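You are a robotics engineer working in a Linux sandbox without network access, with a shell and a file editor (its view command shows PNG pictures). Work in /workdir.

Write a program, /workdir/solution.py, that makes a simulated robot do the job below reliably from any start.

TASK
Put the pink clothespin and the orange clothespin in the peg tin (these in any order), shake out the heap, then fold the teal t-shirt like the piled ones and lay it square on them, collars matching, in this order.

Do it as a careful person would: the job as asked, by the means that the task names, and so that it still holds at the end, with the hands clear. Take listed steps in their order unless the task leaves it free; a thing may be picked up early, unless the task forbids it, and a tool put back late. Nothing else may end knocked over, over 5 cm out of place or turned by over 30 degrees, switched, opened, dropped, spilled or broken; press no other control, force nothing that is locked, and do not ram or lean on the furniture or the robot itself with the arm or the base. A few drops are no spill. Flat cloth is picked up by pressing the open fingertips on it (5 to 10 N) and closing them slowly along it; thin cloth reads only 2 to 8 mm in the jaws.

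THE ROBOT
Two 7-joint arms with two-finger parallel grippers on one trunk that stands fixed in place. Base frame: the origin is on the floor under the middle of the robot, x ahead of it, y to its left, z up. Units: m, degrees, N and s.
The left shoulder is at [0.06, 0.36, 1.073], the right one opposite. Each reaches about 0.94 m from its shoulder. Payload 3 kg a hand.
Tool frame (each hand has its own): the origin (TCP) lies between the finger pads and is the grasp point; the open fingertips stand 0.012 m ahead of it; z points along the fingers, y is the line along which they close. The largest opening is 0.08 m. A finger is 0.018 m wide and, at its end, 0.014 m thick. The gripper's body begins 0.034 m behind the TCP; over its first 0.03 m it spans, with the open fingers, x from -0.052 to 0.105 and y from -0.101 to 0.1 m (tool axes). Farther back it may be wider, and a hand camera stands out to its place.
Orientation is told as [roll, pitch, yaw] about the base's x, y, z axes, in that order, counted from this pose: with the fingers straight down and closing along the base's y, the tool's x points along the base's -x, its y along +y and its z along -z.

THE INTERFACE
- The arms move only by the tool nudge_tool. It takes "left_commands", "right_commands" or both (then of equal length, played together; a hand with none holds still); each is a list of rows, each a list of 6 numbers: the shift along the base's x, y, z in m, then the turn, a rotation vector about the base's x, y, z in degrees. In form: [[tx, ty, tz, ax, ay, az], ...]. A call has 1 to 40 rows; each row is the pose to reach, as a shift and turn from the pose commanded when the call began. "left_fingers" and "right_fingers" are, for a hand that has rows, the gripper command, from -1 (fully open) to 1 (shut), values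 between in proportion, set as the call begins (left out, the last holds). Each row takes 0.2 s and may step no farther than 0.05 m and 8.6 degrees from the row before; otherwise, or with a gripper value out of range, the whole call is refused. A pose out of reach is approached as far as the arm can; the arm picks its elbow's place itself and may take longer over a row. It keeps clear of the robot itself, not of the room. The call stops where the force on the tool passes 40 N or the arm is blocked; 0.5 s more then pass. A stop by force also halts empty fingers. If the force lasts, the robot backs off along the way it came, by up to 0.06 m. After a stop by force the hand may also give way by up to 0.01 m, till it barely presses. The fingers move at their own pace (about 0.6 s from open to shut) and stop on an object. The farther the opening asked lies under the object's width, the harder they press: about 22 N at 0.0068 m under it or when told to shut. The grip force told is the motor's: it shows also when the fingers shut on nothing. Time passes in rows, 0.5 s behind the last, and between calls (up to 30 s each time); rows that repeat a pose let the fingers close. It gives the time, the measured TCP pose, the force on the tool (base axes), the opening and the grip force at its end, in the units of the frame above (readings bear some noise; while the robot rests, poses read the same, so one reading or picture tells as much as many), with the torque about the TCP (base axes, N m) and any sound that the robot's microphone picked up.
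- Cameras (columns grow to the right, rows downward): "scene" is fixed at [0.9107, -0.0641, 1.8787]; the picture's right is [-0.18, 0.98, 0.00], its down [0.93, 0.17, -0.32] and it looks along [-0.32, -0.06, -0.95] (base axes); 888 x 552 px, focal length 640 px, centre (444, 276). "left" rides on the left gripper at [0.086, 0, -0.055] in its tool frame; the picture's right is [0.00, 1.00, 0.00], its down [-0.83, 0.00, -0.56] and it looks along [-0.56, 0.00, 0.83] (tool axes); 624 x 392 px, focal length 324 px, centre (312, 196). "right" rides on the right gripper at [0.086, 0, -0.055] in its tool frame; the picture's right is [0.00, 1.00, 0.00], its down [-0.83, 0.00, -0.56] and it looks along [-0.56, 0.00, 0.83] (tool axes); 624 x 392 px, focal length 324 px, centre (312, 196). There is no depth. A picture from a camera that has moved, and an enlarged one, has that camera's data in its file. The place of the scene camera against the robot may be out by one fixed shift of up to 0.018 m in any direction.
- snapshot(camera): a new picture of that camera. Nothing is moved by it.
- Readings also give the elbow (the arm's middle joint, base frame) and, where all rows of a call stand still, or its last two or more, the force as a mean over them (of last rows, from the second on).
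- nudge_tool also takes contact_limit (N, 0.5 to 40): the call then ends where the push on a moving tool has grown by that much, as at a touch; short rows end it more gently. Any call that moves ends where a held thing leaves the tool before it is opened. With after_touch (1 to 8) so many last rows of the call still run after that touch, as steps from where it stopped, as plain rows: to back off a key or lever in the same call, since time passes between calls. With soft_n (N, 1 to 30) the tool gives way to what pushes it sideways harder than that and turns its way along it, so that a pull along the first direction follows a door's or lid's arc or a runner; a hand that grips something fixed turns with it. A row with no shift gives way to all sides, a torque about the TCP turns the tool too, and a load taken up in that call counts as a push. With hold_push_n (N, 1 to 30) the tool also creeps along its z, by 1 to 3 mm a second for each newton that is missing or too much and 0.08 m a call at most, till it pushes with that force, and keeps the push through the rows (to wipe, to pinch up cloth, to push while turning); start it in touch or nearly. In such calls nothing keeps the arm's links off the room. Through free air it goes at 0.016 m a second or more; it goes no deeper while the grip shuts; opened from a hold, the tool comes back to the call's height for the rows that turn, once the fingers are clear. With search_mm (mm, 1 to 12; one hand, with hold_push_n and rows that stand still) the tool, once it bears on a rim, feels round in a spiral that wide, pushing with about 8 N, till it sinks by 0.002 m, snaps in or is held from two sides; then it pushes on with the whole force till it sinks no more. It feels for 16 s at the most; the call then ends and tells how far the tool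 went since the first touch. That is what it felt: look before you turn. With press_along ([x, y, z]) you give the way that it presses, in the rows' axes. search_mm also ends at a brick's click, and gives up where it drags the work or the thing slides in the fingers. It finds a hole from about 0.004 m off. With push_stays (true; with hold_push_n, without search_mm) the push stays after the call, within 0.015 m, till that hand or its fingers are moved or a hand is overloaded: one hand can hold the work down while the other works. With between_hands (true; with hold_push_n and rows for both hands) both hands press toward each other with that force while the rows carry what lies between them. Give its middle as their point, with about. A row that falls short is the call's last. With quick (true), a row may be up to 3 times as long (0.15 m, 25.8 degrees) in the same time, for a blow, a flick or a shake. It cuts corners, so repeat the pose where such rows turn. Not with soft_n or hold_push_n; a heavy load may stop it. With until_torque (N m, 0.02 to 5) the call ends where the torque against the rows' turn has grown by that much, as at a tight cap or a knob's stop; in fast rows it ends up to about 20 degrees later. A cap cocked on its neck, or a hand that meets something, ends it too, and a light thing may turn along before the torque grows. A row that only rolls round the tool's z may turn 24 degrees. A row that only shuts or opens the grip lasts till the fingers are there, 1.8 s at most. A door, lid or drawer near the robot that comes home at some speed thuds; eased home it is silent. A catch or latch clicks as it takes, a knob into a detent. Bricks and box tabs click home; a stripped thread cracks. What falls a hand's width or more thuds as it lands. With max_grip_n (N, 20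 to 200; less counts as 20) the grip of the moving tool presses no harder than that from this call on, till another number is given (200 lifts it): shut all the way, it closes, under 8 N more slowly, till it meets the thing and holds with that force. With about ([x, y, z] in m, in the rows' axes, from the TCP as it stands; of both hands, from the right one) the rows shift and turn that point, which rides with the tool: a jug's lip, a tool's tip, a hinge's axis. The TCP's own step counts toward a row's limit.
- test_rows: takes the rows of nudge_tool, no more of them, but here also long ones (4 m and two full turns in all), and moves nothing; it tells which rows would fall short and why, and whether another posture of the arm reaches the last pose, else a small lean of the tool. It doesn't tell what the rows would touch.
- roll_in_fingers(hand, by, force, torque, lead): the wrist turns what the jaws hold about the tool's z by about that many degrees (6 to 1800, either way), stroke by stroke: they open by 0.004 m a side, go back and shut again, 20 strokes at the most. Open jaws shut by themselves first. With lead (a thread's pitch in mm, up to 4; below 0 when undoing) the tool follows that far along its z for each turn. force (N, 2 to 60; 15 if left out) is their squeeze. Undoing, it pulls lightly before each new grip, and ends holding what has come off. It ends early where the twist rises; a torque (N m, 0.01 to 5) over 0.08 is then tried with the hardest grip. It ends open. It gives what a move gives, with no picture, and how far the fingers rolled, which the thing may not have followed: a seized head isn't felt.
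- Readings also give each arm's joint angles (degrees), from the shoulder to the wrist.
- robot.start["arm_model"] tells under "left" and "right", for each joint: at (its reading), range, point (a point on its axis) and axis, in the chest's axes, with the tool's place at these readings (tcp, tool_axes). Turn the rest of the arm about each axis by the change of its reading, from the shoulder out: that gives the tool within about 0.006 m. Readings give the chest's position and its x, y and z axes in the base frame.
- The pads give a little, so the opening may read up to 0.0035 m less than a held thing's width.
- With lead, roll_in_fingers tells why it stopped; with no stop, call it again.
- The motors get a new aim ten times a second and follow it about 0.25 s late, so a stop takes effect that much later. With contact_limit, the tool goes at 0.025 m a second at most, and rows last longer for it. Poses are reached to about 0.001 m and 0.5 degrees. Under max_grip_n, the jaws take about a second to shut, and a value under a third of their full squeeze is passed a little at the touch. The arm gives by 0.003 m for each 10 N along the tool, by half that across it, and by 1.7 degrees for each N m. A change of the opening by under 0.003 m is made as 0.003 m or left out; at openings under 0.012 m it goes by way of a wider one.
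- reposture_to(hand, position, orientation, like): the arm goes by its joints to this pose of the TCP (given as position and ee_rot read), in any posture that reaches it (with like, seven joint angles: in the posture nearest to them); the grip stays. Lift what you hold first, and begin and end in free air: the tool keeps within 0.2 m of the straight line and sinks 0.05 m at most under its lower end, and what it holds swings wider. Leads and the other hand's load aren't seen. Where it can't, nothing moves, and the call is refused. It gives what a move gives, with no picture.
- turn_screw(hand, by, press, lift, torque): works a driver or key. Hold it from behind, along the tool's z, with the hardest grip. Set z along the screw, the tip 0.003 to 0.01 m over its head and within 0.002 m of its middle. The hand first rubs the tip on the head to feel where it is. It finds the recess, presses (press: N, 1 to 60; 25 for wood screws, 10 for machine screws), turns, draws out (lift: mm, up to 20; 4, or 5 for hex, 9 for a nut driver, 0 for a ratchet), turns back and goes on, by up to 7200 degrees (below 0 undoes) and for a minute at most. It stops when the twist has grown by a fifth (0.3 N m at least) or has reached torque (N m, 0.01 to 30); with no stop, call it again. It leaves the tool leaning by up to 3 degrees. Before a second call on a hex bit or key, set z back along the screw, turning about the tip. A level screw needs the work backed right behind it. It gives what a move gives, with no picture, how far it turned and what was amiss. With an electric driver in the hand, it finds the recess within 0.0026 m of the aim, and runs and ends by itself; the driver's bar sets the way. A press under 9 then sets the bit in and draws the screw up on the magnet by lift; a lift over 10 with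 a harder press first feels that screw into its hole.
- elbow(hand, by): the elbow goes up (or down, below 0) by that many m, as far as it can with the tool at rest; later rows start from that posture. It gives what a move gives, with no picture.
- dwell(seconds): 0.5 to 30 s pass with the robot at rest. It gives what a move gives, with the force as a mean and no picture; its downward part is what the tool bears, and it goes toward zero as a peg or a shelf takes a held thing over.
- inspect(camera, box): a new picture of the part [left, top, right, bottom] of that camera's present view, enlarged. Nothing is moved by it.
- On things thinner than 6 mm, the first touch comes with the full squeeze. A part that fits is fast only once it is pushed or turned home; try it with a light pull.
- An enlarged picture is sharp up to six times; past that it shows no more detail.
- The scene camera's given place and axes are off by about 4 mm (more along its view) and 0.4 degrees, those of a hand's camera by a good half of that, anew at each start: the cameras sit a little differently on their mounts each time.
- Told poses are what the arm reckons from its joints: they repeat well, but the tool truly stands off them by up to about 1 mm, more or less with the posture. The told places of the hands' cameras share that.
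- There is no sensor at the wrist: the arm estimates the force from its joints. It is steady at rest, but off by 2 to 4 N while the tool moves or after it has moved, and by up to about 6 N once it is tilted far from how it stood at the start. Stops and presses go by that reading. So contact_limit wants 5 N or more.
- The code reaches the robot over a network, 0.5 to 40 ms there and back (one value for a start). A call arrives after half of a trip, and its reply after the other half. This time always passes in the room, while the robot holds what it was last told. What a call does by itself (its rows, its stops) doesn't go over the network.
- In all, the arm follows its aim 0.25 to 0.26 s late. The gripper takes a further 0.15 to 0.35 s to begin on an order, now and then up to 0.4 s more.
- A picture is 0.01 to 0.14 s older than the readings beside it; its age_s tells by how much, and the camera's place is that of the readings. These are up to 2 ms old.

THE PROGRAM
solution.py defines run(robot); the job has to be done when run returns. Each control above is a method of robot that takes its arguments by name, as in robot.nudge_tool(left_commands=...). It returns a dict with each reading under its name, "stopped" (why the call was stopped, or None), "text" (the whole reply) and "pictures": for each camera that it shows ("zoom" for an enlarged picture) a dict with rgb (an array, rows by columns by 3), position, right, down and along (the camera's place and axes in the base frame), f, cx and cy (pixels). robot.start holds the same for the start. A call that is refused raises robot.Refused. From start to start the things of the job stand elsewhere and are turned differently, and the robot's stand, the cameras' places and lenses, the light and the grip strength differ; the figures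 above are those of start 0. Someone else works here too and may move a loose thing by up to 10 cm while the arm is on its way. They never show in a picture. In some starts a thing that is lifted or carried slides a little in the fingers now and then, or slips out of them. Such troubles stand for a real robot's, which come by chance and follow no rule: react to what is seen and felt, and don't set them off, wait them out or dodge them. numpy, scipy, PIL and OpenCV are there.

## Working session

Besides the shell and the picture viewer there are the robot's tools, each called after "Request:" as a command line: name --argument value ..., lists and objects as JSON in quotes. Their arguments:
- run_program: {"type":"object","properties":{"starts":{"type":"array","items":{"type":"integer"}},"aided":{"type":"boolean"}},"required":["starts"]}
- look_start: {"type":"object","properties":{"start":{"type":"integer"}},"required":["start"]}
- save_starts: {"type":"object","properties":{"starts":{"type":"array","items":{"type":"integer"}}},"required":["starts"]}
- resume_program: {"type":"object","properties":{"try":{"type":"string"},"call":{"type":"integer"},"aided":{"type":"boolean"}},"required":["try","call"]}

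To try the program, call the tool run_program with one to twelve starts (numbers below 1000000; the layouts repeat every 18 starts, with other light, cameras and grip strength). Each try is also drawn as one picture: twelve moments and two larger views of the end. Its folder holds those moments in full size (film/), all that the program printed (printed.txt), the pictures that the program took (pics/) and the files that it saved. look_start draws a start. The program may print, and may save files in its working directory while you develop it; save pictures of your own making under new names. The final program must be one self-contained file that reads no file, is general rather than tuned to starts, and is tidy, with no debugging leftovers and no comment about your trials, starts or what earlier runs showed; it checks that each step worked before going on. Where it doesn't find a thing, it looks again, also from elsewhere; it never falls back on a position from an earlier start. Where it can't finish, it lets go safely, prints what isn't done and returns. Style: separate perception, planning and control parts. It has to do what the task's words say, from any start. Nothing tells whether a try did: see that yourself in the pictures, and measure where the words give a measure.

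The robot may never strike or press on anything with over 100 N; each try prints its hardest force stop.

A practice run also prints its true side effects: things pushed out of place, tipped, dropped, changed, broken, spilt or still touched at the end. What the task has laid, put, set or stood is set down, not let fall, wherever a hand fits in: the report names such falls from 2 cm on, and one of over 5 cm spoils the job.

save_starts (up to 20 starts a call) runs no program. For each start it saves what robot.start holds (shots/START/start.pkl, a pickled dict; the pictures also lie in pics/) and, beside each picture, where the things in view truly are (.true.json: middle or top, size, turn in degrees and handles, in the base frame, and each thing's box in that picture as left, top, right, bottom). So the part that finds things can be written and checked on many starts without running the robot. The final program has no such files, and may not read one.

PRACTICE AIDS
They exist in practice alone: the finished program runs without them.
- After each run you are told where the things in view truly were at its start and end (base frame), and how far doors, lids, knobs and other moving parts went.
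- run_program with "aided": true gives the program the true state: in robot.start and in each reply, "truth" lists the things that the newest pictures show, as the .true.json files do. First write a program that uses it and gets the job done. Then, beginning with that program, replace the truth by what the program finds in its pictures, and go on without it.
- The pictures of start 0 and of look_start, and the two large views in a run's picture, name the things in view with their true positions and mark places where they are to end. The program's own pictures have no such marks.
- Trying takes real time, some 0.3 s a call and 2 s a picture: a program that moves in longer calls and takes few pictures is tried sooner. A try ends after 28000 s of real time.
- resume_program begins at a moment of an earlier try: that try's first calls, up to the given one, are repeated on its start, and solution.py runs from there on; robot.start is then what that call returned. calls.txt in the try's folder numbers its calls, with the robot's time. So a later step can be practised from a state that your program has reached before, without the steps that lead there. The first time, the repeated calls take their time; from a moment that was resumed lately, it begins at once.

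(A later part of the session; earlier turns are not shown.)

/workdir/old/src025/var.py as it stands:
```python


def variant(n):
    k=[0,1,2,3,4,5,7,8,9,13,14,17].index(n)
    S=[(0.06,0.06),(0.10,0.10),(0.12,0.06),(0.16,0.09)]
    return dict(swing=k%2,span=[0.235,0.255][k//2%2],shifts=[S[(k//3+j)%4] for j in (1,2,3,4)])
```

```bash
cd /workdir && cat b.sh && wc -l src/*.py && cat src/a_head.py src/c_plan.py src/d_control.py
```

```text
cd /workdir; cat src/a_head.py src/b_see.py src/c_plan.py src/d_control.py src/e_job.py src/var.py src/dbg.py > solution.py; python -m pyflakes solution.py 2>/dev/null | head
   84 src/a_head.py
  293 src/b_see.py
  133 src/c_plan.py
  110 src/d_control.py
   33 src/dbg.py
  400 src/e_job.py
   42 src/var.py
   66 src/x1.py
   18 src/x2.py
 1179 total
"""Put two clothespins in the peg tin, shake out a t-shirt, fold it and lay it on the pile.

Lengths are in metres, angles in degrees, and places in the robot's base frame.
"""
from dataclasses import dataclass

import cv2
import numpy as np
from scipy import ndimage, optimize, stats
from scipy.spatial.transform import Rotation

LEFT, RIGHT = "left", "right"
HANDS = (LEFT, RIGHT)
SHOULDER = {LEFT: np.array([0.06, 0.36]), RIGHT: np.array([0.06, -0.36])}
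TABLE = 0.75                # height of the table top
PILE_TOP = TABLE + 0.039
PILE_LENGTH, PILE_WIDTH = 0.372, 0.286
TIN_RIM = TABLE + 0.035
FINGERTIP = 0.012           # the fingertips stand this far ahead of the tool's origin


class Trouble(Exception):
    """A step did not turn out as it should."""


# ---------------------------------------------------------------------------------------------
# Geometry
# ---------------------------------------------------------------------------------------------

FINGERS_DOWN = np.diag([-1.0, 1.0, -1.0])


def heading(angle):
    """Unit vector in the table's plane."""
    return np.array([np.cos(np.radians(angle)), np.sin(np.radians(angle))])


def bearing(vector):
    return float(np.degrees(np.arctan2(vector[1], vector[0])))


def nearest_turn(angle, wanted, period=360.0):
    """The angle, moved by whole periods to lie nearest to the wanted one."""
    return wanted + (angle - wanted + period / 2) % period - period / 2


def at(xy, z):
    return np.array([xy[0], xy[1], z], float)


def tool(yaw=0.0, lean=0.0, towards=None):
    """Fingers down and turned by yaw, their tips then swung by lean towards a bearing."""
    x, y = heading(yaw if towards is None else towards)
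    swing = Rotation.from_rotvec(lean * np.array([y, -x, 0.0]), degrees=True)
    return (swing * Rotation.from_euler("z", yaw, degrees=True)).as_matrix() @ FINGERS_DOWN


@dataclass
class Place:
    """A point of the table's plane with a direction: ahead along it, and left across it."""
    centre: np.ndarray
    angle: float

    def point(self, ahead, left=0.0):
        return (self.centre + np.multiply.outer(ahead, heading(self.angle))
                + np.multiply.outer(left, heading(self.angle + 90)))

    def local(self, points):
        offset = np.asarray(points) - self.centre
        return np.stack([offset @ heading(self.angle), offset @ heading(self.angle + 90)], -1)


@dataclass
class Box(Place):
    """A rectangle about a place, its length running ahead."""
    length: float
    width: float

    def step_to(self, point):
        """The shortest step from the rectangle to a point beside it."""
        half = np.array([self.length, self.width]) / 2
        return point - self.point(*np.clip(self.local(point), -half, half))




# ---------------------------------------------------------------------------------------------
# Planning
# ---------------------------------------------------------------------------------------------

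SHOULDER_HEIGHT, WRIST_REACH = 1.073, 0.715
TURNED_PILE = Place(np.array([0.658, -0.44]), -45.0)    # where both hands reach along the pile's side
TURNING_SPOT = Place(TURNED_PILE.point(-0.046), -45.0)  # nearer, so that the pile can be clasped for a turn
COLLAR_HALF = 0.336                                     # from the neck to the fold across the waist
SIDE_FOLD = 0.128                                       # from the middle of the shirt to the folds along it
NEAR_POSTURE, FAR_POSTURE = [35, 20, 0, 115, -15, 35, 45], [-3, 55, 30, 65, -35, 45, -150]


def reaches(hand, position, rotation, spare=0.004):
    """Whether the wrist of this pose lies within the stretch of the arm."""
    along = rotation[:, 2]
    flange = position - 0.207 * along - at(SHOULDER[hand], SHOULDER_HEIGHT)
    aside = flange - along * (flange @ along)
    return np.linalg.norm(flange - 0.088 * aside / np.linalg.norm(aside)) <= WRIST_REACH - spare


def radius(hand, point):
    return float(np.linalg.norm(np.asarray(point)[:2] - SHOULDER[hand]))


def leaning(hand, position, yaw, lean):
    """A pose whose fingers lean away from the shoulder."""
    return np.asarray(position, float), tool(yaw, lean, bearing(np.asarray(position)[:2] - SHOULDER[hand]))


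def reaching(hand, position, yaw, least=0, spare=0.026):
    """A pose that leans no more than it takes to reach the position."""
    poses = [leaning(hand, position, yaw, lean) for lean in range(least, 76, 2)]
    return next((pose for pose in poses if reaches(hand, *pose, spare)), poses[-1])


def swinging(hand, position, yaw):
    """A pose that leaves the elbow bent, so that the arm can pass through it fast."""
    lean = 50 + 100 * (radius(hand, position) - 0.7) + 100 * max(position[2] - 1.45, -0.35)
    return leaning(hand, position, yaw, float(np.clip(lean, 15, 85)))


def pinching(hand, spot, yaw, least=0):
    """The rotation that sets both fingertips level on a spot."""
    outwards = np.sign(heading(yaw) @ (spot[:2] - SHOULDER[hand]))
    for lean in range(least, 41, 3):
        rotation = tool(yaw, outwards * lean)
        if reaches(hand, spot - FINGERTIP * rotation[:, 2], rotation, 0.009 if lean < 24 else 0.004):
            return rotation
    raise Trouble("the cloth lies out of reach")


def ground(point, pile, margin=0.025):
    """The height of what lies under a point: the table, or the pile."""
    return PILE_TOP if np.linalg.norm(pile.step_to(point)) <= margin else TABLE


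def relay_spot(heap, tin):
    """A free spot of the table that both hands reach."""
    room = np.minimum(-signed_distance(heap), np.linalg.norm(GRID - tin.centre, axis=-1) - 0.08)
    reached = np.all([np.linalg.norm(GRID - SHOULDER[hand], axis=-1) < 0.76 for hand in HANDS], 0)
    room[~reached | (GRID[..., 0] < TABLE_FROM[0] + 0.055) | (GRID[..., 1] < -0.16)] = -1
    return GRID[np.unravel_index(room.argmax(), room.shape)]


def tin_berth(tin, taken):
    """Where to lay a pin across the tin, away from those that lie in it."""
    berths = [tin.point(side * 0.021) for side in (1, -1)]
    berth = max(berths, key=lambda spot: min((np.linalg.norm(spot - other) for other in taken), default=0))
    return Place(berth, nearest_turn(tin.angle + 90, 0, 180))


def pile_clasp(pile, ahead, lean, clearance, above=0.0):
    """Poses that set the fingertips against the pile's long sides, the left ones shut and the right ones spread."""
    height, side = TABLE + 0.02 + above, PILE_WIDTH / 2 + 0.007 + clearance
    slant = 5 * heading(pile.angle - 90) + lean * heading(pile.angle)
    return {LEFT: (at(pile.point(ahead, side), height), tool(pile.angle - 90, np.linalg.norm(slant), bearing(slant))),
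            RIGHT: (at(pile.point(-0.11, -side), height), tool(pile.angle + 90, 6))}


def clasp_in_reach(start, goal):
    """Where along the pile, and with what lean, the left hand can clasp it and still reach in both places."""
    choices = ([(ahead, 11) for ahead in np.arange(-0.10, -0.157, -0.005)] + [(-0.16, lean) for lean in range(11, 21)]
               + [(-0.168, 20)])
    return next((choice for choice in choices
                 if all(reaches(LEFT, *pile_clasp(pile, *choice, 0.0)[LEFT]) for pile in (start, goal))), choices[-1])


def pile_slide(start, goal, held):
    """The ways of the hands that slide the pile from one place to another."""
    pivot, ways = (-0.15, 0.16), {hand: [] for hand in held}
    for share in np.linspace(0, 1, 6 + int(abs(goal.angle - start.angle) / 4.5)):
        pile = Place(np.zeros(2), start.angle + share * (goal.angle - start.angle))
        pile.centre = (1 - share) * start.point(*pivot) + share * goal.point(*pivot) - pile.point(*pivot)
        turn = Rotation.from_euler("z", pile.angle - start.angle, degrees=True).as_matrix()
        for hand, (position, rotation) in held.items():
            ways[hand].append((at(pile.point(*start.local(position[:2])), position[2]), turn @ rotation))
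    return ways


def both(stages):
    """Stages, each with a pose for both hands, as the ways of the hands."""
    return {hand: [stage[hand] for stage in stages] for hand in HANDS}


def side_hold(x, z, left, right, rise=0.0):
    """Both hands abreast, with a side of the shirt stretched between them."""
    return {LEFT: swinging(LEFT, (x, left, z), -90), RIGHT: swinging(RIGHT, (x, right, z + rise), 90)}


FLING = [(0.53, 1.36), (0.67, 1.36), (0.80, 1.36), (0.84, 1.33), (0.82, 1.20), (0.78, 1.07), (0.74, 0.95)]


def waist_line(neck, hem):
    """The line along which the shirt is folded across, so that its hem ends just short of its shoulders."""
    axis = float(np.median([neck.angle, hem.angle + 2, 88]))
    return Place(neck.centre - COLLAR_HALF * heading(axis), axis - 90)


def line_hold(line, z, span, yaws, rise=0.0):
    """The left hand at the start of a line and the right one a span ahead, their yaws counted from it."""
    return {LEFT: reaching(LEFT, at(line.centre, z), line.angle + yaws[LEFT], 18),
            RIGHT: reaching(RIGHT, at(line.point(span), z + rise), line.angle + yaws[RIGHT], 12)}


def to_and_fro(pile, span, shifts):
    """The lines and heights of the hands that lay the hanging shirt on the pile with both its sides folded under."""
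    way = [([max(landing - shift, -0.155) for shift in shifts], height)
           for landing, height in ((0.157, 0.50), (0.09, 0.43), (0.021, 0.36), (-0.06, 0.305))]
    way += [([left, left], height) for left, height in ((-0.145, 0.28), (0.093, 0.05), (0.118, 0.032))]
    return [(Place(pile.point(-0.174, fold), pile.angle + np.degrees(np.arcsin((collar - fold) / span))), PILE_TOP + height)
            for (fold, collar), height in way]
# ---------------------------------------------------------------------------------------------
# Control
# ---------------------------------------------------------------------------------------------

class Arms:
    """Moves the hands through poses (position, rotation) and keeps the newest readings."""

    MAX_ROWS = 40
    MAX_STEP, MAX_TURN = 0.048, 8.2

    def __init__(self, robot):
        self.robot = robot
        self.reading = robot.start
        self.aim = {hand: self.pose(hand) for hand in HANDS}

    def position(self, hand):
        return np.array(self.reading[hand + "_position"])

    def pose(self, hand):
        turn = Rotation.from_euler("xyz", self.reading[hand + "_ee_rot"], degrees=True)
        return self.position(hand), turn.as_matrix() @ FINGERS_DOWN

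    def gap(self, hand):
        return self.reading[hand + "_finger_gap"]

    def push(self, hand):
        """The force with which the fingertips bear on something."""
        return abs(float(np.array(self.reading[hand + "_wrist_force"]) @ self.pose(hand)[1][:, 2]))

    def spread(self):
        return float(np.linalg.norm(self.position(LEFT) - self.position(RIGHT)))

    def picture(self, camera):
        return self.robot.snapshot(camera=camera)["pictures"][camera]

    def move(self, ways, gaps=None, step=None, rest=0, **options):
        """Go through each hand's poses together; None keeps a position or a rotation.

        Gives the reason why the robot stopped on the way, or None.
        """
        rows = self._rows(ways, step, 3 if options.get("quick") else 1)
        rows += rows[-1:] * rest
        for hand, gap in (gaps or {}).items():
            options[hand + "_fingers"] = float(np.clip(1 - gap / 0.04, -1, 1))
        for first in range(0, len(rows), self.MAX_ROWS):
            part = rows[first:first + self.MAX_ROWS]
            commands = {hand + "_commands": [self._command(hand, row[hand]) for row in part] for hand in ways}
            self.reading = self.robot.nudge_tool(**commands, **options)
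            for hand in ways:
                missed = np.linalg.norm(part[-1][hand][0] - self.position(hand)) > 0.006
                gave_way = missed or self.reading["stopped"] or "hold_push_n" in options
                self.aim[hand] = self.pose(hand) if gave_way else part[-1][hand]
            if self.reading["stopped"]:
                break
        return self.reading["stopped"]

    def travel(self, ways, gaps=None, **options):
        """A move that is meant to run to its end."""
        stopped = self.move(ways, gaps, **options)
        if stopped:
            raise Trouble(f"a move was stopped ({stopped})")

    def stay(self, hands, rows=1, gaps=None, **options):
        return self.move({hand: [(None, None)] for hand in hands}, gaps, rest=rows - 1, **options)

    def press(self, hand, force, rows=7):
        """Creep along the fingers till they bear on something."""
        for _ in range(4):
            self.stay([hand], rows, hold_push_n=force)
            if self.push(hand) > force / 2:
                return
        raise Trouble("the fingertips met nothing")

    def set_gap(self, hands, gap, **options):
        self.stay(hands, 2, dict.fromkeys(hands, gap), **options)

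    def reposture(self, hand, pose, joints):
        position, rotation = pose
        orientation = Rotation.from_matrix(rotation @ FINGERS_DOWN).as_euler("xyz", degrees=True)
        self.reading = self.robot.reposture_to(hand=hand, position=[float(v) for v in position],
                                               orientation=orientation.tolist(), like=[float(v) for v in joints])
        self.aim[hand] = self.pose(hand)

    def _rows(self, ways, step, pace):
        rows, now = [], dict(self.aim)
        step = step or self.MAX_STEP * pace
        for goals in zip(*ways.values()):
            legs, count = {}, 1
            for hand, (position, rotation) in zip(ways, goals):
                start, turned = now[hand]
                position = start if position is None else np.asarray(position, float)
                rotation = turned if rotation is None else rotation
                turn = Rotation.from_matrix(rotation @ turned.T).as_rotvec(degrees=True)
                legs[hand] = start, turned, position - start, turn
                count = max(count, np.linalg.norm(position - start) / step,
                            np.linalg.norm(turn) / (self.MAX_TURN * pace))
                now[hand] = position, rotation
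            count = int(np.ceil(count - 1e-6))
            for share in np.arange(1, count + 1) / count:
                rows.append({hand: (start + share * shift,
                                    Rotation.from_rotvec(share * turn, degrees=True).as_matrix() @ turned)
                             for hand, (start, turned, shift, turn) in legs.items()})
        return rows

    def _command(self, hand, pose):
        start, turned = self.aim[hand]
        turn = Rotation.from_matrix(pose[1] @ turned.T).as_rotvec(degrees=True)
        return np.r_[pose[0] - start, turn].tolist()
```

```bash
cd /workdir && cat src/e_job.py src/var.py src/dbg.py
```

```text
# ---------------------------------------------------------------------------------------------
# The job
# ---------------------------------------------------------------------------------------------

PINS = ("pink", "orange")


class Job:
    def __init__(self, robot):
        self.arms = Arms(robot)
        self.wood = {}
        self.pile = self.tin = None

    # Looking

    def look(self, camera):
        picture = dict(self.arms.picture(camera))
        if camera in HANDS:
            position, rotation = self.arms.pose(camera)
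            picture["last_row"] = project(picture, position + rotation @ [0.009, 0, FINGERTIP])[1]
        if camera not in self.wood:
            self.wood[camera] = wood_colour(picture)
        picture["wood"] = self.wood[camera]
        return picture

    def look_from(self, **poses):
        self.arms.travel({hand: [pose] for hand, pose in poses.items()}, quick=True, rest=1)
        return [self.look(hand) for hand in poses]

    def search(self, what, find, hand, poses):
        """Look from one pose after the other till the thing is found."""
        for pose in poses:
            picture, = self.look_from(**{hand: pose})
            found = find(picture)
            if found is not None:
                return found, picture
        raise Trouble(f"{what} was not found")

    def locate_tin(self):
        poses = [((0.55, 0.26, 1.02), tool()), ((0.52, 0.34, 1.12), tool(0, -5)), ((0.56, 0.2, 1.25), tool(0, -10))]
        self.tin, picture = self.search("the tin", find_tin, LEFT, poses)
        return picture

    def locate_pile(self, about, find=find_pile):
        x, y = about
        poses = [((x - back, y + aside, z), tool(0, -4))
                 for back, aside, z in ((0.2, 0, 1.27), (0.29, 0, 1.36), (0.17, -0.05, 1.3))]
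        self.pile, _ = self.search("the pile", find, RIGHT, poses)
        return self.pile

    def locate_heap(self):
        heap = find_footprint(self.look_from(left=((0.52, 0.16, 1.25), tool(0, -6)),
                                             right=((0.52, -0.24, 1.25), tool(0, -6))))
        if heap is None:
            raise Trouble("the shirt was not found")
        return heap

    def pin_in_view(self, picture, colour):
        """The pin, be it on the table or on the pile."""
        for height in (TABLE, PILE_TOP):
            pin = find_pin(picture, colour, height)
            if pin is not None and ground(pin.centre, self.pile, 0.001) == height:
                return pin
        return None

    def locate_pin(self, colour):
        sights = [(RIGHT, ((0.62, -0.55, 1.0), tool())), (RIGHT, ((0.72, -0.50, 1.05), tool())),
                  (RIGHT, ((0.52, -0.30, 1.12), tool(0, -5))), (LEFT, ((0.52, 0.1, 1.1), tool(0, -5))),
                  (LEFT, ((0.68, 0.25, 1.1), tool()))]
        for hand, pose in sights:
            pin = self.pin_in_view(self.look_from(**{hand: pose})[0], colour)
            if pin is not None:
                return pin
        raise Trouble(f"the {colour} pin was not found")

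    # The pins

    def put_pins_in_tin(self, heap):
        for _ in range(9):
            picture = self.locate_tin()
            inside = pins_in(picture, self.tin)
            missing = [colour for colour in PINS if colour not in inside]
            if not missing:
                return
            try:
                pin = self.pin_in_view(picture, missing[0]) or self.locate_pin(missing[0])
                if radius(LEFT, pin.centre) > 0.78:
                    self.pass_pin_over(missing[0], pin, relay_spot(heap, self.tin))
                else:
                    self.pick_pin(LEFT, missing[0], pin)
                    self.lay_pin_in_tin(inside.values())
            except Trouble as trouble:
                print(f"Trying again: {trouble}")
                self.rise()
                self.arms.travel({RIGHT: [((0.55, -0.45, 1.05), tool())]}, quick=True)
        raise Trouble("the pins are not both in the tin")

    def pin_grip(self, hand, pin, back=0.0):
        """The pose that takes a pin by its middle, drawn back along the fingers."""
        spot = at(pin.centre, ground(pin.centre, self.pile, 0.001) + 0.015)
        _, rotation = reaching(hand, spot, nearest_turn(pin.angle, 0, 180), spare=0.01)
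        return spot - back * rotation[:, 2], rotation

    def pick_pin(self, hand, colour, pin):
        arms, hemmed_in = self.arms, False
        for _ in range(5):
            arms.travel({hand: [self.pin_grip(hand, pin, 0.105)]}, {hand: 0.028}, rest=1)
            expected, pin = pin, self.pin_in_view(self.look(hand), colour)
            if pin is None:
                raise Trouble(f"the {colour} pin is no longer where it was")
            away = min((thing.step_to(pin.centre) for thing in (self.pile, self.tin)), key=np.linalg.norm)
            if np.linalg.norm(pin.centre - expected.centre) > 0.02:
                hemmed_in = False
            elif hemmed_in:
                pin.centre, hemmed_in = self.draw_pin_aside(hand, pin, away), False
            else:
                arms.travel({hand: [self.pin_grip(hand, pin, 0.04)]})
                arms.move({hand: [self.pin_grip(hand, pin)]}, contact_limit=8)
                hemmed_in = arms.position(hand)[2] > TABLE + 0.024 and 0.001 < np.linalg.norm(away) < 0.042
                if not hemmed_in:
                    arms.set_gap([hand], 0, max_grip_n=20)
                    if 0.008 < arms.gap(hand) < 0.024:
                        arms.travel({hand: [(at(arms.position(hand), PILE_TOP + 0.045), None)]})
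                        return
                    arms.set_gap([hand], 0.028)
                    break
        raise Trouble(f"the {colour} pin was missed")

    def draw_pin_aside(self, hand, pin, away):
        """Make room for a finger: press on the pin with the shut fingertips and slide it from its neighbour."""
        arms, distance = self.arms, np.linalg.norm(away)
        position, rotation = self.pin_grip(hand, pin, 0.02)
        position += at(away / distance * max(0.024 - distance, 0), 0)
        arms.travel({hand: [(position + [0, 0, 0.03], rotation)]}, {hand: 0}, rest=1)
        arms.travel({hand: [(position, rotation)]})
        arms.press(hand, 8, 5)
        shift = away / distance * (0.047 - distance)
        arms.move({hand: [(arms.aim[hand][0] + at(shift, 0), None)]}, step=0.005, hold_push_n=8)
        arms.travel({hand: [(arms.aim[hand][0] + [0, 0, 0.05], None)]})
        return pin.centre + shift

    def lay_pin(self, hand, place, height, gap):
        arms = self.arms
        arms.travel({hand: [(at(place.centre, PILE_TOP + 0.045), tool(place.angle)),
                            (at(place.centre, height + 0.035), None)]})
        arms.move({hand: [(at(place.centre, height), None)]}, contact_limit=6)
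        arms.set_gap([hand], gap)
        arms.travel({hand: [(at(place.centre, TABLE + 0.14), None)]})

    def pass_pin_over(self, colour, pin, spot):
        """The right hand lays the pin where the left one reaches it, carrying it low and round the heap."""
        arms = self.arms
        self.pick_pin(RIGHT, colour, pin)
        arms.travel({RIGHT: [((spot[0] + 0.01, -0.22, PILE_TOP + 0.045), tool())], LEFT: [((0.45, 0.55, 1.1), tool())]})
        self.lay_pin(RIGHT, Place(spot, 0.0), TABLE + 0.014, 0.032)
        arms.travel({RIGHT: [(at(spot, 1.0), None), ((0.55, -0.45, 1.05), tool())]}, quick=True)

    def lay_pin_in_tin(self, taken):
        tin, _ = self.search("the tin", find_tin, LEFT, [((0.62, 0.27, 0.98), tool()), ((0.58, 0.26, 1.1), tool())])
        self.lay_pin(LEFT, tin_berth(tin, taken), TABLE + 0.018, 0.026)

    def rise(self):
        self.arms.move({hand: [(at(self.arms.position(hand), max(self.arms.position(hand)[2], 0.95)), None)]
                        for hand in HANDS})

    # The pile

    def slide_pile(self, goal):
        """Clasp the pile between both hands and slide it over the table."""
        arms, pile = self.arms, self.pile
        clasp = clasp_in_reach(pile, goal)
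        arms.travel(both([pile_clasp(pile, *clasp, 0.024, above) for above in (0.12, 0.022)]), {LEFT: 0.004, RIGHT: 0.08})
        arms.travel(both([pile_clasp(pile, *clasp, *offset) for offset in ((0.014, 0.004), (0.005, 0.0))]), step=0.011)
        arms.stay(HANDS, 6, hold_push_n=14, between_hands=True)
        arms.move(pile_slide(pile, goal, arms.aim), hold_push_n=14, between_hands=True)
        note('SLID', np.array(clasp), arms.reading['stopped'] and arms.reading['stopped'][11:25], arms.position(LEFT)[2], arms.position(RIGHT)[2])
        away = at(arms.position(LEFT) - arms.position(RIGHT), 0) / arms.spread()
        arms.travel({hand: [(arms.position(hand) + sign * out * away + [0, 0, lift], None)
                            for out, lift in ((0.008, 0.002), (0.026, 0.022), (0.03, 0.16))]
                     for hand, sign in zip(HANDS, (1, -1))})

    def bring_pile(self, goal, slack=0.018, turn=4.0, find=find_pile):
        for _ in range(3):
            self.slide_pile(goal)
            pile = self.locate_pile(goal.centre, find)
            note('PILE', pile.centre, pile.angle)
            if np.linalg.norm(pile.centre - goal.centre) < slack and abs(pile.angle - goal.angle) < turn:
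                return
        raise Trouble("the pile did not slide as it should")

    # The shirt

    def pinch(self, hand, point, yaw, gap, lean=0, least=0.001):
        """Press the open fingertips on the cloth and close them along it."""
        arms, spot = self.arms, at(point, ground(point, self.pile))
        rotation = pinching(hand, spot, yaw, lean)
        start = spot - 0.032 * rotation[:, 2]
        arms.travel({hand: [(start + [0, 0, 0.07], rotation), (start, rotation)]}, {hand: gap}, max_grip_n=200)
        for attempt in range(3):
            arms.press(hand, 8)
            for _ in range(4):
                if not arms.stay([hand], 4, {hand: 0}) and arms.gap(hand) < 0.018:
                    break
            if least <= arms.gap(hand) < 0.018:
                return
            arms.travel({hand: [(start, rotation)]}, {hand: min(gap + 0.012 * (attempt + 1), 0.08)}, rest=2)
        raise Trouble("the cloth did not come into the fingers")

    def let_go(self, hands, gap=0.04, lift=0.1):
        self.arms.set_gap(hands, gap)
        self.arms.travel({hand: [(self.arms.position(hand) + [0, 0, lift], None)] for hand in hands})

    def stretch(self, most):
        """Draw the hands apart till the cloth between them is taut."""
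        arms = self.arms
        apart = (arms.aim[LEFT][0] - arms.aim[RIGHT][0]) / arms.spread() * (most - arms.spread()) / 2
        arms.move({LEFT: [(arms.aim[LEFT][0] + apart, None)], RIGHT: [(arms.aim[RIGHT][0] - apart, None)]},
                  contact_limit=5)
        note('STRETCH', arms.spread())
        return arms.spread()

    def take_lobe(self):
        """Lift the heap by the part that sticks out farthest, and shake it loose."""
        arms = self.arms
        heap = self.locate_heap()
        middle = GRID[heap].mean(0)
        lobe = find_tip(heap, lambda points: np.linalg.norm(points - middle, axis=1))
        yaw = nearest_turn(bearing(lobe.centre - middle) - 62, -90)
        note('LOBE', lobe.centre, lobe.angle, yaw)
        arms.travel({RIGHT: [((0.56, -0.40, 1.1), tool(70))], LEFT: [(at(lobe.centre, 1.0), tool(yaw / 2, 0))]}, quick=True)
        self.pinch(LEFT, lobe.point(0.018), yaw, 0.045)
        top = leaning(LEFT, (0.67, -0.05, 1.6), -30, 88)
        arms.travel({LEFT: [(at(arms.position(LEFT), 0.95), tool(yaw + (-30 - yaw) / 3, 0)),
                            leaning(LEFT, (0.68, -0.01, 1.2), -30, 45), top]})
        arms.travel({LEFT: [(top[0] + [0, 0, dz], None) for dz in (-0.04, 0.03, -0.04, 0.03, 0, 0)]}, quick=True)

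    def take_tail(self):
        """Trail the lowest corner on the table and take it with the right hand."""
        arms = self.arms
        arms.travel({LEFT: [((0.67, -0.05, 1.53), None), leaning(LEFT, (0.64, 0.17, 1.40), -15, 70)],
                     RIGHT: [(None, None), ((0.61, -0.22, 1.03), tool(85))]}, rest=1)
        mask, seen = shirt_mask(self.look(RIGHT), TABLE + 0.008)
        tail = find_tip(mask & ON_TABLE, lambda points: -points[:, 1])
        note('TAIL', tail.centre, tail.angle)
        self.pinch(RIGHT, tail.point(0.02), 90, 0.055)

    def lay_diagonal(self):
        arms = self.arms
        left, right = tool(-90, 35, 0), tool(90, 35, 0)
        arms.travel({LEFT: [((0.6, 0.25, 1.45), None), ((0.56, 0.30, 1.36), left)],
                     RIGHT: [((0.6, -0.12, 1.05), None), ((0.56, -0.35, 1.36), right)]})
        span = min(self.stretch(0.83) - 0.02, 0.72)
        y = span - 0.385
        arms.travel({LEFT: [(place, left) for place in ((0.56, y, 1.36), (0.60, y, 1.22), (0.84, y - 0.02, 1.02), (0.86, y - 0.13, 0.88))],
                     RIGHT: [(place, right) for place in ((0.56, -0.385, 1.36), (0.60, -0.385, 1.22), (0.84, -0.385, 1.02), (0.84, -0.385, 0.95))]})
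        arms.set_gap([LEFT], 0.05)
        arms.travel({LEFT: [((0.8, 0.2, 1.05), None)]})

    def take_shoulder(self):
        picture, = self.look_from(left=((0.55, 0.05, 1.1), tool()))
        model = np.vstack([outline_part(-1, 0, 2), outline_part(1, 0, 6)])
        neck, misfit = fit_outline(*shirt_mask(picture), model, np.arange(70, 190, 6.0))
        note('NECK', neck.centre, neck.angle, misfit)
        if misfit > 0.0045:
            raise Trouble("the shoulder does not show")
        self.pinch(LEFT, neck.point(-0.10, 0.222), neck.angle - 180, 0.04)

    def shake_out(self):
        """Hold the shirt up by one side and fling it out over the table till it lies spread."""
        arms, left, edge = self.arms, 0.095, 0.535
        arms.travel(both([{LEFT: ((0.63, 0.0, 1.0), None), RIGHT: ((0.75, -0.42, 1.05), None)},
                          side_hold(0.6, 1.36, left - 0.04, left - 0.53)]))
        right = left - self.stretch(0.64) + 0.004
        for _ in range(3):
            arms.travel(both([side_hold(0.6, 1.36, left, right), side_hold(0.40, 1.36, left, right)]), rest=4)
            arms.travel(both([side_hold(x, z, left, right) for x, z in FLING]), quick=True)
            arms.travel(both([side_hold(edge + 0.02, 0.80, left, right, 0.035), side_hold(edge, 0.775, left, right, 0.04)]))
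            width = spread_width(self.look("scene"), edge)
            note('WIDTH', width)
            if width > 0.42:
                break
        self.let_go(HANDS, 0.035)

    def take_waist(self):
        """Pinch the spread shirt at both sides; gives how far inside its near edge the left hand holds it."""
        arms = self.arms
        over_collar, over_hem = self.look_from(left=((0.50, -0.02, 1.27), tool()), right=((0.46, -0.42, 1.27), tool()))
        neck = find_neck(over_collar, 90)
        hem = neck and find_hem(over_hem, neck)
        if hem is None:
            raise Trouble("the shirt does not lie spread out")
        waist = waist_line(neck, hem)
        edges = np.array(covered(shirt_mask(over_collar)[0], waist))
        near, far = np.clip(edges + [0.015, -0.015], *(np.array([0.557, 0.895]) - waist.centre[0]) / heading(waist.angle)[0])
        note('CROSS', waist.centre, waist.angle, hem.centre, hem.angle, edges, near, far)
        arms.reposture(LEFT, ((0.5, 0.1, 0.95), tool(-15, 18)), NEAR_POSTURE)
        arms.reposture(RIGHT, (at((0.87, waist.point(far)[1]), 0.89), tool(175, -20)), FAR_POSTURE)
        arms.travel({LEFT: [(at(waist.point(near - 0.03, 0.1), 0.86), None)]})
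        self.pinch(LEFT, waist.point(near), waist.angle - 20, 0.04, 24)
        self.pinch(RIGHT, waist.point(far), waist.angle + 177, 0.04, 15)
        return near - edges[0]

    def lay_doubled(self, inset):
        """Lift the shirt by its waist, so that it hangs doubled, and lay it down with the collar on top."""
        arms = self.arms
        start, end = arms.position(LEFT)[:2], arms.position(RIGHT)[:2]
        span, yaws = float(np.linalg.norm(end - start)), {LEFT: -20, RIGHT: 177}

        def hold(x, y, z, angle=-90, rise=0.0):
            return line_hold(Place(Place(np.array([x, y]), angle).point(-span / 2), angle), z, span, yaws, rise)

        middle = 0.075 - inset - span / 2
        arms.travel(both([hold(*(start + end) / 2, 0.92, -8), hold(0.70, -0.14, 1.19, -35), hold(0.74, middle, 1.19, -75)]))
        note('SPAN', span)
        span = self.stretch(span + 0.04) - 0.012
        if V['swing']:
            def swing(x, z):
                return {hand: swinging(hand, position, line_yaw) for (hand, (position, _)), line_yaw
                        in zip(hold(x, middle, z).items(), (yaws[LEFT] - 90, yaws[RIGHT] - 90))}
            arms.travel(both([swing(0.70, 1.19), swing(0.56, 1.19)]), rest=3)
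            arms.travel(both([swing(x, z) for x, z in ((0.66, 1.19), (0.77, 1.19), (0.85, 1.18), (0.86, 1.12), (0.83, 1.04),
                                                       (0.79, 0.97))]), quick=True)
        else:
            arms.travel(both([hold(0.922, middle, 1.16)]), rest=2)
            arms.travel(both([hold(0.922, middle, 1.13), hold(0.875, middle, 1.085)]), step=0.035)
        arms.travel(both([hold(0.585, middle, 0.80, rise=0.025), hold(0.572, middle, 0.775, rise=0.04)]), step=0.035)
        peek(self)

    def take_fold_end(self):
        """The left hand takes the fold where the side is to be turned under, and both draw the shirt nearer."""
        arms = self.arms
        held = Place(arms.position(LEFT)[:2], 0.0)
        self.let_go([LEFT], 0.035)
        mask, _ = shirt_mask(self.look_from(left=((0.53, -0.02, 1.12), tool()))[0], TABLE + 0.005)
        side = covered(mask, Place(held.point(0.05), 90.0), 0.1)[1] - HALF_WIDTH + SIDE_FOLD
        fold = covered(mask, Place(held.point(0, side), 0.0), 0.1)[0]
        note('FOLDEDGE', held.centre, fold, side)
        if not abs(fold) < 0.05:
            raise Trouble("the shirt does not lie doubled")
        self.pinch(LEFT, held.point(fold + 0.012, side), 0, 0.04)
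        left, right = arms.position(LEFT), arms.aim[RIGHT][0]
        arms.travel({LEFT: [(at(left, 0.772), None), ((0.52, left[1], 0.778), None)],
                     RIGHT: [(None, None), (right + [0.52 - left[0], 0, 0], None)]})
        self.let_go([RIGHT], 0.04)

    def take_collar_end(self):
        """The right hand pinches the shoulder together with the hem that lies under it."""
        arms = self.arms
        line = Place(arms.position(LEFT)[:2], 0.0)
        arms.travel({RIGHT: [((0.64, -0.30, 1.02), tool(90)), ((0.78, -0.26, 1.03), tool(90))]}, rest=1)
        neck = find_neck(self.look(RIGHT), 0, line.point(COLLAR_HALF, -SIDE_FOLD))
        ahead, left = (COLLAR_HALF, -SIDE_FOLD) if neck is None else line.local(neck.centre)
        study(self, line.point(min(V['span'], LENGTH - ahead - 0.05), left + SIDE_FOLD + 0.007))
        note('ENDGAP', arms.gap(RIGHT), ahead, left)

    def lay_on_pile(self):
        """Lift the doubled shirt along its left side and lay it on the pile, both sides going under."""
        arms, pile, yaws = self.arms, self.pile, {LEFT: 0, RIGHT: 180}
        start, end = arms.position(LEFT)[:2], arms.position(RIGHT)[:2]
        span = float(np.linalg.norm(end - start))
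        arms.travel(both([line_hold(Place(start, bearing(end - start)), 0.92, span - 0.008, yaws),
                          line_hold(Place(np.array([0.53, -0.14]), -25), 1.29, span - 0.008, yaws),
                          line_hold(Place(pile.point(-0.174, 0.12), pile.angle), 1.29, span - 0.008, yaws)]))
        note('SPAN', span)
        span = self.stretch(span + 0.04) - 0.008
        stages = [line_hold(line, height, span, yaws) for line, height in to_and_fro(pile, span, V['shifts'])]
        arms.travel(both(stages[:1]), rest=2)
        peek(self)
        arms.travel(both(stages[1:]), step=0.035)
        peek(self)
        arms.set_gap(HANDS, 0.03)
        arms.travel({hand: [(arms.position(hand) + at(sign * heading(pile.angle), lift), None) for lift in (0.012, 0.14)]
                     for hand, sign in zip(HANDS, (-0.02, 0.0))})
        arms.travel({LEFT: [((0.5, 0.1, 1.1), tool(-60))], RIGHT: [((0.65, -0.45, 1.15), tool(20))]}, quick=True)
        self.look_from(right=((0.48, -0.44, 1.25), tool(0, -4)))
        self.look_from(right=(at(pile.point(-0.30, -0.03), 0.93), tool(pile.angle, 22)))


def run(robot):
    job = Job(robot)
    job.look("scene")
    heap = job.locate_heap()
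    job.locate_pile((0.76, -0.38))
    job.put_pins_in_tin(heap)
    home = job.locate_pile(job.pile.centre)
    job.bring_pile(TURNING_SPOT, 0.045, 12)
    job.bring_pile(TURNED_PILE, 0.024, 7)
    job.take_lobe()
    job.take_tail()
    job.lay_diagonal()
    job.take_shoulder()
    job.shake_out()
    job.lay_doubled(job.take_waist())
    job.take_fold_end()
    job.take_collar_end()
    job.lay_on_pile()
    job.slide_pile(home)
    job.locate_pile(home.centre, find_stack)
    note('BACK', job.pile.centre - home.centre, job.pile.angle - home.angle)
    peek(job)

def variant(n):
    k=[0,1,2,3,4,5,7,8,9,13,14,17].index(n)
    T=['drag','wide','hard','soft','twice','steps']
    if k>=6: T=['drag','steps','twice','soft','hard','wide']
    return dict(swing=k%2,span=0.245,shifts=(0.10,0.10),tests=T[k%6:]+T[:k%6])

def study(job, point):
    arms=job.arms; robot=arms.robot
    def corner():
        job.look(RIGHT); t=robot.thing('teal')
        return np.array(t['own_corners'][0]) if t else np.zeros(3)
    def shut(**k): arms.stay([RIGHT], 7, {RIGHT: 0}, max_grip_n=100, **k)
    for n,kind in enumerate(V['tests']):
        gap={'wide':0.075,'twice':0.04,'steps':0.04}.get(kind,0.05)
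        spot=at(point,TABLE); rotation=pinching(RIGHT,spot,180); start=spot-0.026*rotation[:,2]
        arms.travel({RIGHT: [(start+[0,0,0.07],rotation),(start,rotation)][n>0:]},{RIGHT:gap},max_grip_n=200)
        arms.press(RIGHT,8)
        c0=corner(); shift=np.zeros(3); mid=None
        if kind=='hard': arms.move({RIGHT:[(arms.aim[RIGHT][0]-[0,0,0.008],None)]})
        if kind=='soft': arms.move({RIGHT:[(arms.aim[RIGHT][0]+[0,0,0.003],None)]})
        f0=arms.push(RIGHT)
        if kind=='drag':
            shift=np.array([-0.075,0,0])
            arms.move({h:[(arms.aim[h][0]+shift,None)] for h in HANDS},{RIGHT:0},step=0.0126,max_grip_n=100)
            point=point+shift[:2]; start=start+shift
        elif kind=='steps':
            for g in (0.035,0.03,0.025,0.02,0.015): arms.stay([RIGHT],1,{RIGHT:g})
            shut()
        elif kind=='twice':
            shut(); mid=arms.gap(RIGHT)
            p=arms.aim[RIGHT][0]
            arms.move({RIGHT:[(p+[0,0,0.014],None)]}); arms.set_gap([RIGHT],0.05,max_grip_n=200)
            arms.move({RIGHT:[(p,None)]}); shut()
        else: shut()
        if arms.gap(RIGHT)>0.012: shut()
        c1=corner(); moved=c1-c0-shift
        note('TEST',kind,'gap',arms.gap(RIGHT),mid or '','F',round(f0),round(arms.push(RIGHT)),'moved',moved.round(3),'hem',(c0[:2]-point+shift[:2]).round(3))
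        if (arms.gap(RIGHT)>=0.0055 and moved[1]<-0.007) or n==len(V['tests'])-1: break
        arms.stay([RIGHT],4,{RIGHT:gap+0.005},max_grip_n=200)
        arms.move({RIGHT:[(start,rotation)]})
    arms.stay([RIGHT],1,max_grip_n=200)

# ===== development shim =====
import time as _time, sys as _sys, json as _json, traceback as _tb
STARTX={0.5046:0,0.6081:1,0.5667:2,0.6719:3,0.3334:4,0.4792:5,0.4814:6,0.4078:7,0.5684:8,0.4058:9,0.4815:10,0.3344:11,0.4837:12,0.4057:13,0.524:14,0.5711:15,0.4077:16,0.6441:17}
def note(*a):
    with open("log.txt","a") as f: f.write(" ".join(str(np.round(x,4).tolist()) if isinstance(x,(np.ndarray,float)) else str(x) for x in a)+"\n")
class Spy:
    def __init__(s,r):
        s.r=r; s.start=r.start; s.Refused=r.Refused; s.t0=_time.time(); s.truth=r.start.get('truth',[]); s.n=0
        x=r.start['left_position'][0]; s.layout=STARTX[min(STARTX,key=lambda k:abs(k-x))]
    def __getattr__(s,name):
        def call(**k):
            L=getattr(s.r,name)(**k); s.n+=1
            f=_sys._getframe(1); who=[]
            while f and len(who)<2:
                if f.f_code.co_name not in ('move','travel','stay','set_gap','picture','reposture','<dictcomp>','<listcomp>','peek'): who.append(f"{f.f_code.co_name}:{f.f_lineno}")
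                f=f.f_back
            if name in('snapshot','inspect'):
                s.truth=L.get('truth',s.truth)
                note(f"#{s.n} PIC {k['camera']} {who[0]}",_json.dumps([{a:t[a] for a in t if a in('name','centre','top','yaw','own_corners','neck','top_z','lies_open','corners')} for t in L.get('truth',[])]))
            else:
                note(f"#{s.n} [{L['time']:.1f}s rt{_time.time()-s.t0:.0f}] {' '.join(who)} stop={L['stopped']}")
                for h in HANDS: note('    ',h[0],L[h+'_position'],L[h+'_ee_rot'],'F',L[h+'_wrist_force'],'gap',L[h+'_finger_gap'],'q',L[h+'_joint angles'])
            return L
        return call
    def thing(s,name): return next((t for t in s.truth if name in t['name']),None)
def peek(job): job.look('scene')
V={}
_run=run
def run(robot):
    spy=Spy(robot); V.update(variant(spy.layout)); note('VARIANT',V); print(V)
    try: _run(spy)
    except Exception: note(_tb.format_exc()); print(_tb.format_exc()[-300:])
```

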